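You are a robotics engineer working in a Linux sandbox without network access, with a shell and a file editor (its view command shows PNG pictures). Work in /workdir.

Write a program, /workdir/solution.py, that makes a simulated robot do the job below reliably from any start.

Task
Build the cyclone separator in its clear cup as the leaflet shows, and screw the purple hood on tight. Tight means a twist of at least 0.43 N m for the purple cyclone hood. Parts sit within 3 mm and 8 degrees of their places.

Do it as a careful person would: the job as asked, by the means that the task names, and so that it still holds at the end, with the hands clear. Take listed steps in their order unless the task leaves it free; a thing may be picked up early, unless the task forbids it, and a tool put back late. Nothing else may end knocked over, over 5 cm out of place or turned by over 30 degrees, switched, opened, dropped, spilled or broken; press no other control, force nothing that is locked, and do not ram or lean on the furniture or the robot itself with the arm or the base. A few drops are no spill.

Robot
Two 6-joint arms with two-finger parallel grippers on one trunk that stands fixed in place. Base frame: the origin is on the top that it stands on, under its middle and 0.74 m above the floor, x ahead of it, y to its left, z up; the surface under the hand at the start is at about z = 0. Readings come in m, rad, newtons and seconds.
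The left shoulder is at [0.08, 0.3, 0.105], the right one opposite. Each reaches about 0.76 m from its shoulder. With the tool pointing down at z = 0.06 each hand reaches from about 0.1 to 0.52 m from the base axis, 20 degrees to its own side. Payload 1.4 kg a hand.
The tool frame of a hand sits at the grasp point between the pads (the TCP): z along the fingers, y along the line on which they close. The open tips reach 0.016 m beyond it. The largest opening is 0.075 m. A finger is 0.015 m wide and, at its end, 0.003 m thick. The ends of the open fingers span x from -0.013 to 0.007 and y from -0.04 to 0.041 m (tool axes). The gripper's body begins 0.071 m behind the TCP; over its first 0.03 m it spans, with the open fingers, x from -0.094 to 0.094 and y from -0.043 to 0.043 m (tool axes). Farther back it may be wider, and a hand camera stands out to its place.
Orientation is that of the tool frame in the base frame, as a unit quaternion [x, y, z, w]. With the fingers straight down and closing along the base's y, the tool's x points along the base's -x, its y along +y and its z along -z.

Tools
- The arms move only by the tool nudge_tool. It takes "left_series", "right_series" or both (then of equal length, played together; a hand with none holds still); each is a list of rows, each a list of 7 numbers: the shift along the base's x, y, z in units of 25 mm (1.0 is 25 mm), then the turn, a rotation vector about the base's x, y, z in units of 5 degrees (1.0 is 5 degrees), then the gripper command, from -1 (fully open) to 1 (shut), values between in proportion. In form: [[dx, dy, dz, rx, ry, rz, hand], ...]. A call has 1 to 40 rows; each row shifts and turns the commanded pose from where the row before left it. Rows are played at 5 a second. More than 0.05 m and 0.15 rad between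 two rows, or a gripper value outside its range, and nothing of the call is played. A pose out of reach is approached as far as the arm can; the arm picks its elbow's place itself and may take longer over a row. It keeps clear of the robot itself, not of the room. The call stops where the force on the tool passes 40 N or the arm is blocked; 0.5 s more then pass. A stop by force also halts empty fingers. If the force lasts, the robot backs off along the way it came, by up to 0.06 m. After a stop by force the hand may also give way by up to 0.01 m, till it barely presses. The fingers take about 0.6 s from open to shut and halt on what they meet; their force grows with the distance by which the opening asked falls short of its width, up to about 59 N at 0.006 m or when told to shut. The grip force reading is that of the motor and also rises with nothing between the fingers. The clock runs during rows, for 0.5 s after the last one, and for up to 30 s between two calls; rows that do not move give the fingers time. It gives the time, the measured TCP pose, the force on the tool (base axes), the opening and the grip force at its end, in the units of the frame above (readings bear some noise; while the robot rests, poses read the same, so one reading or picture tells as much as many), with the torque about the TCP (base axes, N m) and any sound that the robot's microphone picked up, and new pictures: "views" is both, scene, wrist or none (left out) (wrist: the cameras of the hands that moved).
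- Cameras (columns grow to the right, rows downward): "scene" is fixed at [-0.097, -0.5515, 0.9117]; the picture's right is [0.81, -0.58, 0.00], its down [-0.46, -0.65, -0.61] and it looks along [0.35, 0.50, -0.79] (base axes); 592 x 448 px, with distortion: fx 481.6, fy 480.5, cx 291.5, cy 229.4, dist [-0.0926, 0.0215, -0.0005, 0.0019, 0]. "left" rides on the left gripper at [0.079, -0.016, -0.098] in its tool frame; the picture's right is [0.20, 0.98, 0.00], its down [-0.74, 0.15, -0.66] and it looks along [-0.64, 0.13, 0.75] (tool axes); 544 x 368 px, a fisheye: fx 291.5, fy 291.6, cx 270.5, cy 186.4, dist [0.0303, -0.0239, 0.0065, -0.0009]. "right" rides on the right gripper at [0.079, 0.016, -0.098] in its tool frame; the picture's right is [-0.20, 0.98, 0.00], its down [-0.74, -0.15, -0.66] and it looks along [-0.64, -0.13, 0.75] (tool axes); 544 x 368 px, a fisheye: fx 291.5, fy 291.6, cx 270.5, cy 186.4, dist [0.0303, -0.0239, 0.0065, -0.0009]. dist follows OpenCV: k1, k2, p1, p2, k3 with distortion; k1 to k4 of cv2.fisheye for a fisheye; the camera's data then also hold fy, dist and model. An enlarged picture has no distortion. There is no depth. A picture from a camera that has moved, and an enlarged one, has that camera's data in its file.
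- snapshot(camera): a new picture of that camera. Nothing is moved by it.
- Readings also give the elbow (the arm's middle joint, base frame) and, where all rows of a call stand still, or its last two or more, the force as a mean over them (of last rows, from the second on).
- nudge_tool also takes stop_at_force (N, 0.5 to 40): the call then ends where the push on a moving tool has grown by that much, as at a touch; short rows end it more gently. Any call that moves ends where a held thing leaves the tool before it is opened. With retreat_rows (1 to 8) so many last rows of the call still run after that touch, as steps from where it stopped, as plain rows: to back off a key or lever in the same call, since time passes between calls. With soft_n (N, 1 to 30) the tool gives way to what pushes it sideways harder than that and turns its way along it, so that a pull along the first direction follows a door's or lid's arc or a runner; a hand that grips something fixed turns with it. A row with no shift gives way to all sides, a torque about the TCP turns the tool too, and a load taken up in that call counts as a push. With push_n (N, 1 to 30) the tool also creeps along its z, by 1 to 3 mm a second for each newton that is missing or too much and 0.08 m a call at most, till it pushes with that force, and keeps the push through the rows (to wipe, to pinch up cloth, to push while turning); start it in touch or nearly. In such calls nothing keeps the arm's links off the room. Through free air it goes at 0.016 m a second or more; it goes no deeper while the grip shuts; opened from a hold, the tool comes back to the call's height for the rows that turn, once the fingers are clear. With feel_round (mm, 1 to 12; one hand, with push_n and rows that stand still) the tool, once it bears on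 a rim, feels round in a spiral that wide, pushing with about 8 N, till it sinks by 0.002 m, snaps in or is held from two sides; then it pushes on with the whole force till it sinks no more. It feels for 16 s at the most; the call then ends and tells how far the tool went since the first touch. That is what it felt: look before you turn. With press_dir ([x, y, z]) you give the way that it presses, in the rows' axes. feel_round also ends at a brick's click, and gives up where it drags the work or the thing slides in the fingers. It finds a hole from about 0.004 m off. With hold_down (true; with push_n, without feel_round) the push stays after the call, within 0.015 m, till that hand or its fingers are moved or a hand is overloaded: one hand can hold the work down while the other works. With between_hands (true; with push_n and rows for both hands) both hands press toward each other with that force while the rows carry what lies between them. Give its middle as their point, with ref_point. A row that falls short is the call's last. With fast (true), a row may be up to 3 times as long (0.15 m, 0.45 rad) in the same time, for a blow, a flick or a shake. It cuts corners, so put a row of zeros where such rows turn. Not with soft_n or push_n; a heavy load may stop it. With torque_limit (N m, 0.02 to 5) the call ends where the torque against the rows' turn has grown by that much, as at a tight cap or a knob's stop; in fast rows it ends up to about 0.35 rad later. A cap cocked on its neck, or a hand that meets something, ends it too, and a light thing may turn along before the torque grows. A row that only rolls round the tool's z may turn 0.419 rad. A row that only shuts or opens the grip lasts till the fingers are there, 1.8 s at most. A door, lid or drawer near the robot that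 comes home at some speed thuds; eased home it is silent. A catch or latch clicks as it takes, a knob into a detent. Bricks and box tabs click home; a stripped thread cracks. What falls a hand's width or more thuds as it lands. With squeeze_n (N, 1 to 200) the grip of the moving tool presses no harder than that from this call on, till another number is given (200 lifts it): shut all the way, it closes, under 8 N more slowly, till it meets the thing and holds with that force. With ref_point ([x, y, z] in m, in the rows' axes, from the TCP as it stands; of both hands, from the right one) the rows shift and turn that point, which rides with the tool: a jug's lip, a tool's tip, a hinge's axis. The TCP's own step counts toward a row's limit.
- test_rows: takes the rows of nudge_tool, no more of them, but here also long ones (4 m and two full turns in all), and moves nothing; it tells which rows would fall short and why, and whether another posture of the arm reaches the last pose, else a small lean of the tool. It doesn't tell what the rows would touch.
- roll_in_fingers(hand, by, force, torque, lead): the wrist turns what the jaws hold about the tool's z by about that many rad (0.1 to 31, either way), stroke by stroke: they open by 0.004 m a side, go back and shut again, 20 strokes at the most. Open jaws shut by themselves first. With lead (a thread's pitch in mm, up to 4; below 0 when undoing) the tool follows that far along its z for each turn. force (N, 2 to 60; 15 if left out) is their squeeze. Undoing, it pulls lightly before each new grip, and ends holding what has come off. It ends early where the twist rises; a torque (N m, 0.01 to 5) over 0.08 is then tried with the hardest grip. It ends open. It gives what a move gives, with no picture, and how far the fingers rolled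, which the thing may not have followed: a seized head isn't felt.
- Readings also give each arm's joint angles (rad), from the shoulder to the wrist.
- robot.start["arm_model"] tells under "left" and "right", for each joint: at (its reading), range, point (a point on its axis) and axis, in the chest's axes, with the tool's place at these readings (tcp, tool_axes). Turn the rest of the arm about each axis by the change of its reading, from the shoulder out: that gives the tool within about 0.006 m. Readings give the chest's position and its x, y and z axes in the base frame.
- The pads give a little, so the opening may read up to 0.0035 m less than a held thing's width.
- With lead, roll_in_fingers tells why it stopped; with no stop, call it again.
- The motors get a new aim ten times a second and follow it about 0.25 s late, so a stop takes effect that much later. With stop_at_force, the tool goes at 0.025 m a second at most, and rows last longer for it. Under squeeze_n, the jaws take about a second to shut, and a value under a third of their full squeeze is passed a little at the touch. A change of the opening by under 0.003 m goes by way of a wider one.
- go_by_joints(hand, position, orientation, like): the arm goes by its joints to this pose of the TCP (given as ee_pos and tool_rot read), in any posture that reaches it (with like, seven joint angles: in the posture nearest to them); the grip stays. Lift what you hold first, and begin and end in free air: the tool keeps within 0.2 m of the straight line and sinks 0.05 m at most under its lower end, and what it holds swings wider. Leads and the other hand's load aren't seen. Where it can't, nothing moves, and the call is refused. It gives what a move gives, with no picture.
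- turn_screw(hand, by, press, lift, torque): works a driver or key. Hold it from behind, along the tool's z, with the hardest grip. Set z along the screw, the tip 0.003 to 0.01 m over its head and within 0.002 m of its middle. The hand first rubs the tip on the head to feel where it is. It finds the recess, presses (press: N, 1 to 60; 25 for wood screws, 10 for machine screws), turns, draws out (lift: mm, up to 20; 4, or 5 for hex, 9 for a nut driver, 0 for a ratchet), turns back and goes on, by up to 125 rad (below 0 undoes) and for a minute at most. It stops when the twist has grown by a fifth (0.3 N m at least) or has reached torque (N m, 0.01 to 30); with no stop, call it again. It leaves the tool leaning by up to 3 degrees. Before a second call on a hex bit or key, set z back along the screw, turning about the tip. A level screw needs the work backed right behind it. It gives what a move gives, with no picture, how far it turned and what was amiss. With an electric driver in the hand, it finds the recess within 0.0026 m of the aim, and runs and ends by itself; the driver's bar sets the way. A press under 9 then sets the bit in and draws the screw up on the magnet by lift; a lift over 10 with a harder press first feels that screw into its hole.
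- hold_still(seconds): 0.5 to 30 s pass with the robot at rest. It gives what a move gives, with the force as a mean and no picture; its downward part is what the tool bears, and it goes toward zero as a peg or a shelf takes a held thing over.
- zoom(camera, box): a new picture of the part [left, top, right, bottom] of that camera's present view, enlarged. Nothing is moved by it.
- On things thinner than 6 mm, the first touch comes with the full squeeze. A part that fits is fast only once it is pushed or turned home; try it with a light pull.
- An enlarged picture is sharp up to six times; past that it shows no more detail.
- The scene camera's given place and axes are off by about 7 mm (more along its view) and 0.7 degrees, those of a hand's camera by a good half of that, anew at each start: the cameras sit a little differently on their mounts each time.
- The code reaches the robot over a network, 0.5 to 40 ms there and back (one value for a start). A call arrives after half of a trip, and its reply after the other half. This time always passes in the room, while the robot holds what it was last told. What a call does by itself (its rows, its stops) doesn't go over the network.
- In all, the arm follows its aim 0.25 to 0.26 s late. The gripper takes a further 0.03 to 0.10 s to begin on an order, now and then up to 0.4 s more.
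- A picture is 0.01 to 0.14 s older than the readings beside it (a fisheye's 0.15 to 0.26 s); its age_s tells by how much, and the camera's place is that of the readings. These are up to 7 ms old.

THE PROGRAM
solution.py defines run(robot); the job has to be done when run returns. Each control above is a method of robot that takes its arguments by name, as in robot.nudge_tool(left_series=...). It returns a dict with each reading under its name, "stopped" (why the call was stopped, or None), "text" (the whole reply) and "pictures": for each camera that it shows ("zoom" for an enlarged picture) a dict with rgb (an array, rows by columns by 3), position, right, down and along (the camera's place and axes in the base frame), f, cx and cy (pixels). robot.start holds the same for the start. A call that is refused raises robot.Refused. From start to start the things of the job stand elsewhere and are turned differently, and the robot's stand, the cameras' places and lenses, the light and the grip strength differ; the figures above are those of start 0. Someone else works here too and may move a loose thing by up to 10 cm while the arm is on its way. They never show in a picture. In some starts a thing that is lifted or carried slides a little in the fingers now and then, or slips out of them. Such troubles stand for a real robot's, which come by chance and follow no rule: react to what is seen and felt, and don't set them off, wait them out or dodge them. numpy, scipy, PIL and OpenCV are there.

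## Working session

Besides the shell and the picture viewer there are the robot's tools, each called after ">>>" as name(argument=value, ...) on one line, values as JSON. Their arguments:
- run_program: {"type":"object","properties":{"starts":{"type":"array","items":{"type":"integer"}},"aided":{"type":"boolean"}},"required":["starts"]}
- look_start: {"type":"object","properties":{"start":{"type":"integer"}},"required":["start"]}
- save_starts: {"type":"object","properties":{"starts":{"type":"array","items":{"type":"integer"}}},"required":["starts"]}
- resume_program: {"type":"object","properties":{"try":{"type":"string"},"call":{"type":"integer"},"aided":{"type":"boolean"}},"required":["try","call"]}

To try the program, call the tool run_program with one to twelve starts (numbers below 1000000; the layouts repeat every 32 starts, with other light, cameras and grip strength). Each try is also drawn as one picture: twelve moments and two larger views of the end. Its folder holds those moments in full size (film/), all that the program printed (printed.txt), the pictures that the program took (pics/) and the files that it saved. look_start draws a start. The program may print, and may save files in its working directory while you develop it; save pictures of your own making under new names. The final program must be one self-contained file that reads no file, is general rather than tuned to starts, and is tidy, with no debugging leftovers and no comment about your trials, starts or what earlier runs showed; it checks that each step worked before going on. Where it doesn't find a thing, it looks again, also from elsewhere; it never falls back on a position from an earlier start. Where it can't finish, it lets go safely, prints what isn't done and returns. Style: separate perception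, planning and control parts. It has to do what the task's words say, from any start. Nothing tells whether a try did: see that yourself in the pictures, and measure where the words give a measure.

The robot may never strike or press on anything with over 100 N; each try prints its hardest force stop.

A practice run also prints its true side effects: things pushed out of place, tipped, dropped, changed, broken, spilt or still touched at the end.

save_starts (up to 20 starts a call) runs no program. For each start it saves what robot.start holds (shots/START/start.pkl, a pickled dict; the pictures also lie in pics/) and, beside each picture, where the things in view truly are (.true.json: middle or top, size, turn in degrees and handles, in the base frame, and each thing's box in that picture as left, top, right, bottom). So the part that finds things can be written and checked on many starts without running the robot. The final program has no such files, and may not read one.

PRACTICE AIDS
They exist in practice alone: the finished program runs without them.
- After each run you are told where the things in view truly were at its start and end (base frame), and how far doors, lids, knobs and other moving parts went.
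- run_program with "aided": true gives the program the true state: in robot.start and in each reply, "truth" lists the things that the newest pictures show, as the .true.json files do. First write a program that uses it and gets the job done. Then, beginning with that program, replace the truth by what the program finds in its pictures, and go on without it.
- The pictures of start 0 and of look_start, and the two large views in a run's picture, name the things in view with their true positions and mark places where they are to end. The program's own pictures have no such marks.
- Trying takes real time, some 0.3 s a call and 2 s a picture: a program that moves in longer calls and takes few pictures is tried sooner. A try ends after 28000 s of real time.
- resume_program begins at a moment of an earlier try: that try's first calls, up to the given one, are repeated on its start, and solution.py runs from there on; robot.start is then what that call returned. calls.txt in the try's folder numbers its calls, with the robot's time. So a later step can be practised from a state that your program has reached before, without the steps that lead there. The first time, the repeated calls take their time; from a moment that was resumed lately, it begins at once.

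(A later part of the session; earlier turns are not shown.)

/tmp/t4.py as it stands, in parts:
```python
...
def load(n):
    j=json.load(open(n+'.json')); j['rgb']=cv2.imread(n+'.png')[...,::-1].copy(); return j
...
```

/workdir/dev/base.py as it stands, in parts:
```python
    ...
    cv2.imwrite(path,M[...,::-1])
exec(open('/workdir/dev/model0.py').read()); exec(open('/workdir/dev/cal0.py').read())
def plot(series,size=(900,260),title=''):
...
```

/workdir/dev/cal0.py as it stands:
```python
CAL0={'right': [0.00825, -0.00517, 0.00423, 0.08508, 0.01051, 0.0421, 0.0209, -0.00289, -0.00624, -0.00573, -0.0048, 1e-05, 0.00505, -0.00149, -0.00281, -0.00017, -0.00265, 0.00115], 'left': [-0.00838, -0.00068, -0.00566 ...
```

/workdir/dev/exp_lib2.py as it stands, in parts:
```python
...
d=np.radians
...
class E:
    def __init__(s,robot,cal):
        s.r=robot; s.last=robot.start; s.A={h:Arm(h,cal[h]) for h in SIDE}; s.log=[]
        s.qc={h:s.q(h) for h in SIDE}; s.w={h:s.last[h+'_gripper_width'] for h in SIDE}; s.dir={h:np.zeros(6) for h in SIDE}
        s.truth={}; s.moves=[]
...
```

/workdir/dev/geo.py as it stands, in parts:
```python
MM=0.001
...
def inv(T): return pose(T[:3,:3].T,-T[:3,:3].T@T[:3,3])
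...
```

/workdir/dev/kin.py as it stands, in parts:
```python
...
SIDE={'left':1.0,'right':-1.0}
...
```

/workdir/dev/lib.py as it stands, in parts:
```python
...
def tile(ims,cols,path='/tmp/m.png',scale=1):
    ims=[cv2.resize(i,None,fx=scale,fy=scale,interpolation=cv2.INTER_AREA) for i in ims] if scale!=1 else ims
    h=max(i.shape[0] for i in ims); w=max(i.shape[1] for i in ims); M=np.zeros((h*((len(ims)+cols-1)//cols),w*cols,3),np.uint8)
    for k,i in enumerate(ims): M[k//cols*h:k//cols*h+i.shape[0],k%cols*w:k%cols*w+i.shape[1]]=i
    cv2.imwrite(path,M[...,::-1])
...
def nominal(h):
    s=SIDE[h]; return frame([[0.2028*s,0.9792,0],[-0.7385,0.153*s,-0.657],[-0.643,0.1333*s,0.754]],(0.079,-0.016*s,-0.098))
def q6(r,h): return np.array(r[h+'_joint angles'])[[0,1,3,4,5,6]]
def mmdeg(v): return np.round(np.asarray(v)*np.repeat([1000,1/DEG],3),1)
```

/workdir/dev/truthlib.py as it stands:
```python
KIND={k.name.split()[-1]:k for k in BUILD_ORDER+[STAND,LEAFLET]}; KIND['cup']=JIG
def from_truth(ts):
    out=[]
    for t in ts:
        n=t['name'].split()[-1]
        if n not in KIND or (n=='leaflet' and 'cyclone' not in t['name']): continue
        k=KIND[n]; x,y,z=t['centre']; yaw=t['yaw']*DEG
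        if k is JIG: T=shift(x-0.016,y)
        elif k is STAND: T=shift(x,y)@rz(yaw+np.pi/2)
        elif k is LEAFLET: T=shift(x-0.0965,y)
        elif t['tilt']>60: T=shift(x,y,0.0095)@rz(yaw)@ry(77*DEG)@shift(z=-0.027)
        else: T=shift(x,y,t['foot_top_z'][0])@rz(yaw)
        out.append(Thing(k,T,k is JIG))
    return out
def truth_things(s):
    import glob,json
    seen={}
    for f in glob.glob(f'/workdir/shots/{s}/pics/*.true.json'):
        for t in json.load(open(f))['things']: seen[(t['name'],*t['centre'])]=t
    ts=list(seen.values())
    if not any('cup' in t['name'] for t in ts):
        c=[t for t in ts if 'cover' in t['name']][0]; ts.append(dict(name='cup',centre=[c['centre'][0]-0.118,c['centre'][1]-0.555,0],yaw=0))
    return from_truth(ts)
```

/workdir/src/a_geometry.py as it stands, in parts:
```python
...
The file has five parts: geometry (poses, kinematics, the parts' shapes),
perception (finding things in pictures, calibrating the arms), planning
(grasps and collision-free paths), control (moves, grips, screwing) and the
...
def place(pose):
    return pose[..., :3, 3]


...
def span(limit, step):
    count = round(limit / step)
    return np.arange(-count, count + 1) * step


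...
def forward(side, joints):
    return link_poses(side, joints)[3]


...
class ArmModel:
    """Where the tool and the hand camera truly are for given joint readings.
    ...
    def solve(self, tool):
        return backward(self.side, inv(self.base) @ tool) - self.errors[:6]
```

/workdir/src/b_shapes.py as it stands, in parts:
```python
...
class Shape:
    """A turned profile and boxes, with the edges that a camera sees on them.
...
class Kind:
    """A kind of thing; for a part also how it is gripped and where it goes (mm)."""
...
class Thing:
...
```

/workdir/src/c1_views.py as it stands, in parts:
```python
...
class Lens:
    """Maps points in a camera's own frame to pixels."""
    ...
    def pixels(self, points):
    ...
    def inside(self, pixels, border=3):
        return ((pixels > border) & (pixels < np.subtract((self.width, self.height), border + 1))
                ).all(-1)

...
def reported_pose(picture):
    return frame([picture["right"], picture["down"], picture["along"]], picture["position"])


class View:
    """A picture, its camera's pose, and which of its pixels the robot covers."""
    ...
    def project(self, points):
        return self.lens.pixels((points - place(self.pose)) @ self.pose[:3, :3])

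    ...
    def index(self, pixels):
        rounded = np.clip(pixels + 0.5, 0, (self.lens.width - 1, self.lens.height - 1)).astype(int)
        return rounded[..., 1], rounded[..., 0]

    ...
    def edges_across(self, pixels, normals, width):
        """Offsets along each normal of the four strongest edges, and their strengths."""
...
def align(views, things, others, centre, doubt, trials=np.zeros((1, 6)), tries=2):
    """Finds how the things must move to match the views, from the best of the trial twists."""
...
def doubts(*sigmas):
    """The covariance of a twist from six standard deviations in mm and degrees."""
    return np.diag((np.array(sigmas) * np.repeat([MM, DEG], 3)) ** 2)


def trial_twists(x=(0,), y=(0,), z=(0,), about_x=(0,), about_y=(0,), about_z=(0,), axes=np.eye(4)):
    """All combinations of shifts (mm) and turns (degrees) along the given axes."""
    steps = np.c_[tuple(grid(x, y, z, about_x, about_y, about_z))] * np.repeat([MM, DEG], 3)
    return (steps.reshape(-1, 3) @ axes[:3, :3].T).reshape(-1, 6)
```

View /tmp/m.png

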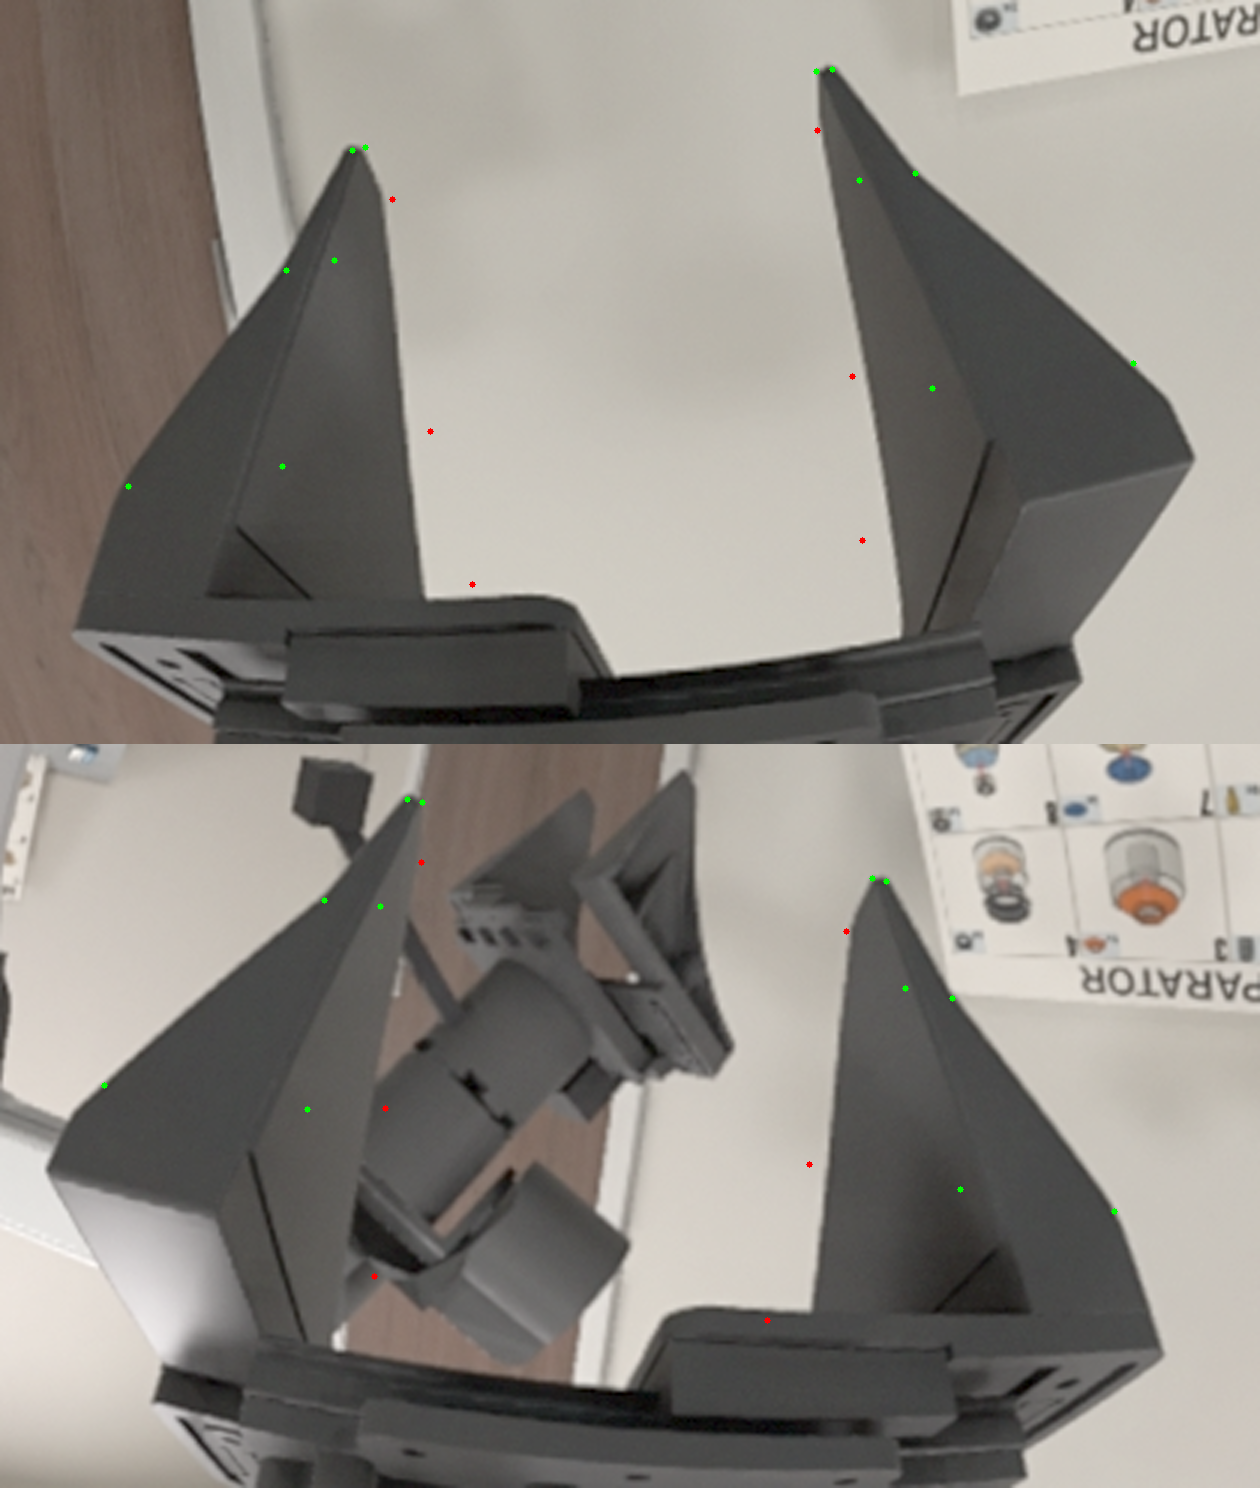

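```bash
cat > /tmp/t5.py <<'E'
exec(open('/workdir/dev/lib.py').read()); exec(open('/workdir/dev/cal0.py').read())
st=pickle.load(open('/workdir/shots/0/start.pkl','rb'))
M={h:ArmModel(SIDE[h],nominal(h),np.array(CAL0[h])) for h in SIDE}; V=[]
for run in ('006','009','012','016'):
    L=pickle.load(open(f'/workdir/runs/{run}_start0/log.pkl','rb'))
    for l in L:
        if l['cam']!='scene' and l['pic'].get('model')=='fisheye':
            w=l['read'][l['cam']+'_gripper_width']
            if run=='006' or l['tag'].startswith(('pre','after')): V.append((l['cam'],w,View(l['pic'],M[l['cam']].mount,[])))
V=V[:56:3]+V[56:]
for h,n in (('left','009_left'),('right','017_right')):
    p=dict(st['pictures'][h]); p['rgb']=cv2.imread('/workdir/runs/008_start0/pics/'+n+'.png')[...,::-1].copy(); V+=[(h,0.0001,View(p,M[h].mount,[]))]*2
print([(h[0],w) for h,w,_ in V])
X0=np.array([(4.7,2.5,13.6),(4.1,8.1,-13.1),(1.9,25.4,-48.5),(4.7,0.8,13.6),(-8,1.5,14.5),(-60,6,-23)],float); X=X0.copy()
SEG=[(0,1,8),(1,2,10),(3,4,4),(4,5,14)]
def pts(X,w):
    P=[];D=[]
    for sd in (-1,1):
        Y=(X+(0,w*500,0))*(1,sd,1)*MM
        for a,b,n in SEG[:4 if w>0.02 else 2]:
            t=(np.arange(n)[:,None]+.5)/n; P.append(Y[a]+t*(Y[b]-Y[a])); D.append(np.tile(Y[b]-Y[a],(n,1)))
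    return np.vstack(P),np.vstack(D)
for width,spread in ((6,3),(5,2),(4,1.2),(3,.8),(3,.7)):
    H=np.eye(18)/1.5**2; g=(X0-X).ravel()/1.5**2; allr=[];allw=[]
    for h,w,v in V:
        P,D=pts(X,w); uv=v.project(P); t=v.project(P+1e-3*D)-uv; n=t[:,::-1]*(-1,1)/norm(t,axis=1,keepdims=True)
        off,s=v.edges_across(uv,n,width); ww=s*np.exp(-.5*(off/spread)**2); tot=ww.sum(1)+1e-12; e=(ww*off).sum(1)/tot; wt=tot/(tot+.15)*v.lens.inside(uv)
        J=np.stack([((v.project(pts(X+0.01*d.reshape(6,3),w)[0])-uv)*n).sum(1)/0.01 for d in np.eye(18)],1)
        H+=(J.T*wt)@J/spread**2/10; g+=J.T@(wt*e)/spread**2/10; allr.append(e); allw.append(wt)
    X+=np.linalg.solve(H,g).reshape(6,3); e=np.concatenate(allr); wt=np.concatenate(allw); print(np.sqrt((wt*e*e).sum()/wt.sum()),wt.mean())
print(X.round(1).tolist())
def FK(X):
    return Kind('f',Shape(lines=[((X[a]+(0,37.5,0))*(1,sd,1),(X[b]+(0,37.5,0))*(1,sd,1)) for sd in (-1,1) for a,b,_ in SEG],blocks=[((-60,5),(-63,63),(-49,15))]))
for s in range(16):
    stt=pickle.load(open(f'/workdir/shots/{s}/start.pkl','rb')); o=[]
    for h in SIDE:
        v=View(stt['pictures'][h],nominal(h),[]); t=Thing(FK(X),np.eye(4))
        f=align([v],[t],[],place(v.pose),doubts(4,4,4,.4,.4,.4),trial_twists(span(10,1.25),span(10,1.25),span(10,2.5)))
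        o.append('%s %.2f %s'%(h[0],f.support,mmdeg(gap(inv(f.motion)@v.pose,v.pose))))
    print(s,*o)
print([mmdeg(CAL0[h][12:]) for h in SIDE])
E
python3 /tmp/t5.py
```

```text
[('r', 0.0751), ('r', 0.0751), ('r', 0.0751), ('r', 0.0751), ('r', 0.0751), ('r', 0.0751), ('r', 0.0751), ('r', 0.0751), ('r', 0.0751), ('r', 0.0751), ('l', 0.0753), ('l', 0.0753), ('l', 0.0753), ('l', 0.0753), ('l', 0.0753), ('l', 0.0753), ('l', 0.0753), ('l', 0.0753), ('l', 0.0753), ('l', 0.0699), ('l', 0.0598), ('l', 0.0719), ('l', 0.0403), ('l', 0.0303), ('l', 0.0453), ('r', 0.05), ('r', 0.0403), ('r', 0.0749), ('l', 0.0001), ('l', 0.0001), ('r', 0.0001), ('r', 0.0001)]
1.6509366531912704 0.8464367432623965
1.0917431477250457 0.8367600846536121
0.889493858154713 0.7857853078604505
0.7558933982221908 0.7232512154438911
0.6967057326448584 0.6945468550482266
[[4.8, 3.3, 13.7], [4.3, 8.2, -12.3], [3.2, 24.6, -48.9], [4.7, 0.2, 14.1], [-6.5, -0.4, 12.0], [-56.9, 3.9, -27.2]]
0 l 0.80 [ 2.1  2.4 -4.8  0.2  0.5  0.3] r 0.73 [ 3.7 -2.7 -1.7 -0.2  0.3 -0.6]
1 l 0.76 [-4.8  1.8  1.6 -0.1  0.3  0.4] r 0.75 [-2.6  2.  -5.6 -0.2  0.3 -1. ]
2 l 0.77 [-7.4 -1.5 -0.4 -0.2  0.5  0.6] r 0.75 [-3.9  2.7 -3.1 -0.1  0.4 -0.8]
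3 l 0.78 [-6.6 -1.   6.9 -0.2  0.3  0.3] r 0.79 [ 2.   0.6  3.8 -0.   0.6 -0.3]
4 l 0.79 [ 0.8 -0.   3.3  0.   0.3  0.7] r 0.78 [-3.2 -4.4 -3.5  0.1  0.8 -0.2]
5 l 0.74 [-3.7  2.8 -3.2 -0.2  0.5  0.6] r 0.76 [-4.9 -0.1 -3.3 -0.3  0.1 -0.6]
6 l 0.78 [ 1.7  0.8  5.1 -0.3  0.5  0.8] r 0.77 [-3.4 -2.9  4.  -0.1  0.4 -0.1]
7 l 0.78 [-3.5  5.8 -4.4  0.4  0.2  0.3] r 0.74 [-0.4  1.1 -7.8 -0.1  0.4 -0.8]
8 l 0.73 [ 1.4  0.4 -5.   0.3  0.2  0.7] r 0.77 [-3.7  0.2  2.8  0.1  0.4 -0.7]
9 l 0.78 [-6.2  5.6  3.5 -0.2  0.7  0.1] r 0.75 [ 2.3 -2.5 -3.7 -0.1  0.4 -0.4]
10 l 0.78 [-5.1 -0.1  0.3 -0.1  0.4  0.4] r 0.77 [-5.8 -4.4  0.6  0.2  0.3 -0.2]
11 l 0.83 [ 6.3  5.6 -1.8 -0.   0.3  0.3] r 0.80 [ 1.4 -0.9 -2.2 -0.2  0.1 -0.1]
12 l 0.81 [ 2.8  3.9 -8.5  0.1  0.4  0.5] r 0.70 [-2.2  0.7 -1.6  0.   0.5 -0.7]
13 l 0.78 [-3.1  0.7 -0.1  0.3  0.5  0.3] r 0.77 [-4.2  0.4 -3.  -0.3  0.2 -0.6]
14 l 0.77 [ 0.4  0.3  0.4 -0.1 -0.   0.7] r 0.74 [-5.  -0.2 -3.9 -0.2  0.6 -0.5]
15 l 0.79 [ 0.1 -0.7 -1.5  0.5  0.3  0.7] r 0.81 [ 5.4  2.4 -7.8 -0.5  0.4 -0.7]
[array([ 2.3,  1.2, -5.2, -0. ,  0.5, -0.1]), array([ 5. , -1.5, -2.8, -0. , -0.2,  0.1])]
```

```bash
cat > /tmp/t6.py <<'E'
exec(open('/workdir/dev/lib.py').read())
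st=pickle.load(open('/workdir/shots/0/start.pkl','rb'))
for run in ('006','020'):
    L=pickle.load(open(f'/workdir/runs/{run}_start0/log.pkl','rb')); n=0
    for l in L:
        p=l['pic']; c=l['cam']; box=l.get('box')
        if c=='scene': G=reported_pose(st['pictures']['scene'])
        else: G=forward(SIDE[c],q6(l['read'],c))@nominal(c)
        rel=inv(G)@reported_pose(p)
        if box is None:
            if n%8==0: print(run,c,'wide',np.round(gap(rel,np.eye(4))*np.repeat([1000,1/DEG],3),2))
            n+=1
        elif len(L)<70 and L.index(l)<9 or run=='006' and c=='scene':
            print(run,c,[int(b) for b in box],p['rgb'].shape,p['f'],p['cx'],p['cy'],'axis px',Lens(st['pictures'][c]).pixels(rel[:3,2]).round(1),np.round(gap(rel,np.eye(4))*np.repeat([1000,1/DEG],3),2))
E
sed -i 's/L.index(l)<9/[id(x) for x in L].index(id(l))<9/' /tmp/t6.py; python3 /tmp/t6.py; cd /workdir; tail -5 runs/020_start0/calls.txt | cut -c1-200; grep -h ">>" runs/*/printed.txt | cut -c1-260 | sort | uniq -c | sort -rn | head -12
```

```text
006 scene wide [ 0.  0.  0. -0.  0. -0.]
006 scene [277, 137, 353, 213] (450, 592, 3) 2832.6 157.4 546.8 axis px [291.5 229.4] [ 0.  0.  0. -0.  0. -0.]
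006 scene [166, 117, 242, 193] (450, 592, 3) 2800.7 810.0 662.8 axis px [291.5 229.4] [ 0.  0.  0. -0.  0. -0.]
006 scene [240, 104, 316, 180] (450, 592, 3) 2813.4 375.9 739.7 axis px [291.5 229.4] [ 0.  0.  0. -0.  0. -0.]
006 scene [210, 74, 286, 150] (450, 592, 3) 2781.9 550.6 910.8 axis px [291.5 229.4] [ 0.  0.  0. -0.  0. -0.]
006 scene [192, 270, 268, 346] (450, 592, 3) 2803.9 657.5 -237.2 axis px [291.5 229.4] [ 0.  0.  0. -0.  0. -0.]
006 scene [172, 144, 248, 220] (450, 592, 3) 2819.7 776.7 505.5 axis px [291.5 229.4] [ 0.  0.  0. -0.  0. -0.]
006 scene [183, 216, 259, 292] (450, 592, 3) 2826.2 712.3 79.2 axis px [291.5 229.4] [ 0.  0.  0. -0.  0. -0.]
006 scene [310, 224, 386, 300] (450, 592, 3) 2835.8 -38.0 31.8 axis px [291.5 229.4] [ 0.  0.  0. -0.  0. -0.]
006 scene [303, 336, 379, 412] (450, 592, 3) 2757.2 9.0 -614.9 axis px [291.5 229.4] [ 0.  0.  0. -0.  0. -0.]
006 scene [298, 159, 374, 235] (450, 592, 3) 2835.8 33.2 417.0 axis px [291.5 229.4] [ 0.  0.  0. -0.  0. -0.]
006 scene [324, 196, 400, 272] (450, 592, 3) 2835.8 -120.7 197.6 axis px [291.5 229.4] [ 0.  0.  0. -0.  0. -0.]
006 scene [352, 302, 428, 378] (450, 592, 3) 2772.6 -277.0 -420.4 axis px [291.5 229.4] [ 0.  0.  0. -0.  0. -0.]
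006 scene [391, 216, 484, 309] (450, 592, 3) 2290.1 -405.9 64.6 axis px [291.5 229.4] [ 0.  0.  0. -0.  0. -0.]
006 scene [266, 219, 375, 328] (450, 592, 3) 1973.8 176.5 42.8 axis px [291.5 229.4] [ 0.  0.  0. -0.  0. -0.]
006 scene [228, 152, 331, 256] (450, 592, 3) 2074.3 348.1 335.4 axis px [291.5 229.4] [ 0.  0.  0. -0.  0. -0.]
006 scene [257, 0, 519, 255] (450, 592, 3) 818.9 125.5 405.9 axis px [291.5 229.4] [ 0.  0.  0. -0.  0. -0.]
006 right wide [-0.18  1.   -0.28  0.   -0.01 -0.09]
006 right wide [-0.04  0.54 -0.02  0.06 -0.03  0.01]
006 right wide [ 0.22  0.45 -0.42  0.1   0.04 -0.02]
006 left wide [ 0.23 -1.13 -0.5   0.02  0.06  0.  ]
006 left wide [ 0.34 -0.91 -0.44  0.03  0.02 -0.01]
006 left wide [ 0.49 -0.26 -0.32 -0.1  -0.02  0.01]
006 left wide [-0.63 -1.   -0.45 -0.11  0.08 -0.01]
020 right wide [-0.02  0.38 -0.37  0.06 -0.06  0.1 ]
020 right [195, 44, 375, 224] (544, 544, 3) 786.1 224.9 435.9 axis px [270.1 185.9] [-0.08  0.19 -0.48  0.09 -0.08  0.11]
020 right [328, 92, 390, 154] (544, 544, 3) 2029.3 -386.0 745.5 axis px [270.  185.8] [-0.03  0.1  -0.62  0.11 -0.09  0.12]
020 right [184, 116, 246, 178] (544, 544, 3) 2029.3 673.0 557.8 axis px [270.  185.8] [-0.03  0.1  -0.62  0.11 -0.09  0.12]
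020 right [207, 90, 387, 270] (544, 544, 3) 810.7 187.6 292.4 axis px [270.8 186.1] [ 0.36  0.69 -0.11  0.05  0.07  0.06]
020 right wide [ 0.25  0.73  0.6  -0.01  0.09 -0.03]
154 173.0 s nudge_tool
155 174.3 s nudge_tool
156 174.3 s zoom
157 175.7 s nudge_tool
158 175.7 s zoom
      1    >> ['stopped in row 6 (right hand): the held thing left the tool; the commanded pose is now the measured one']
```

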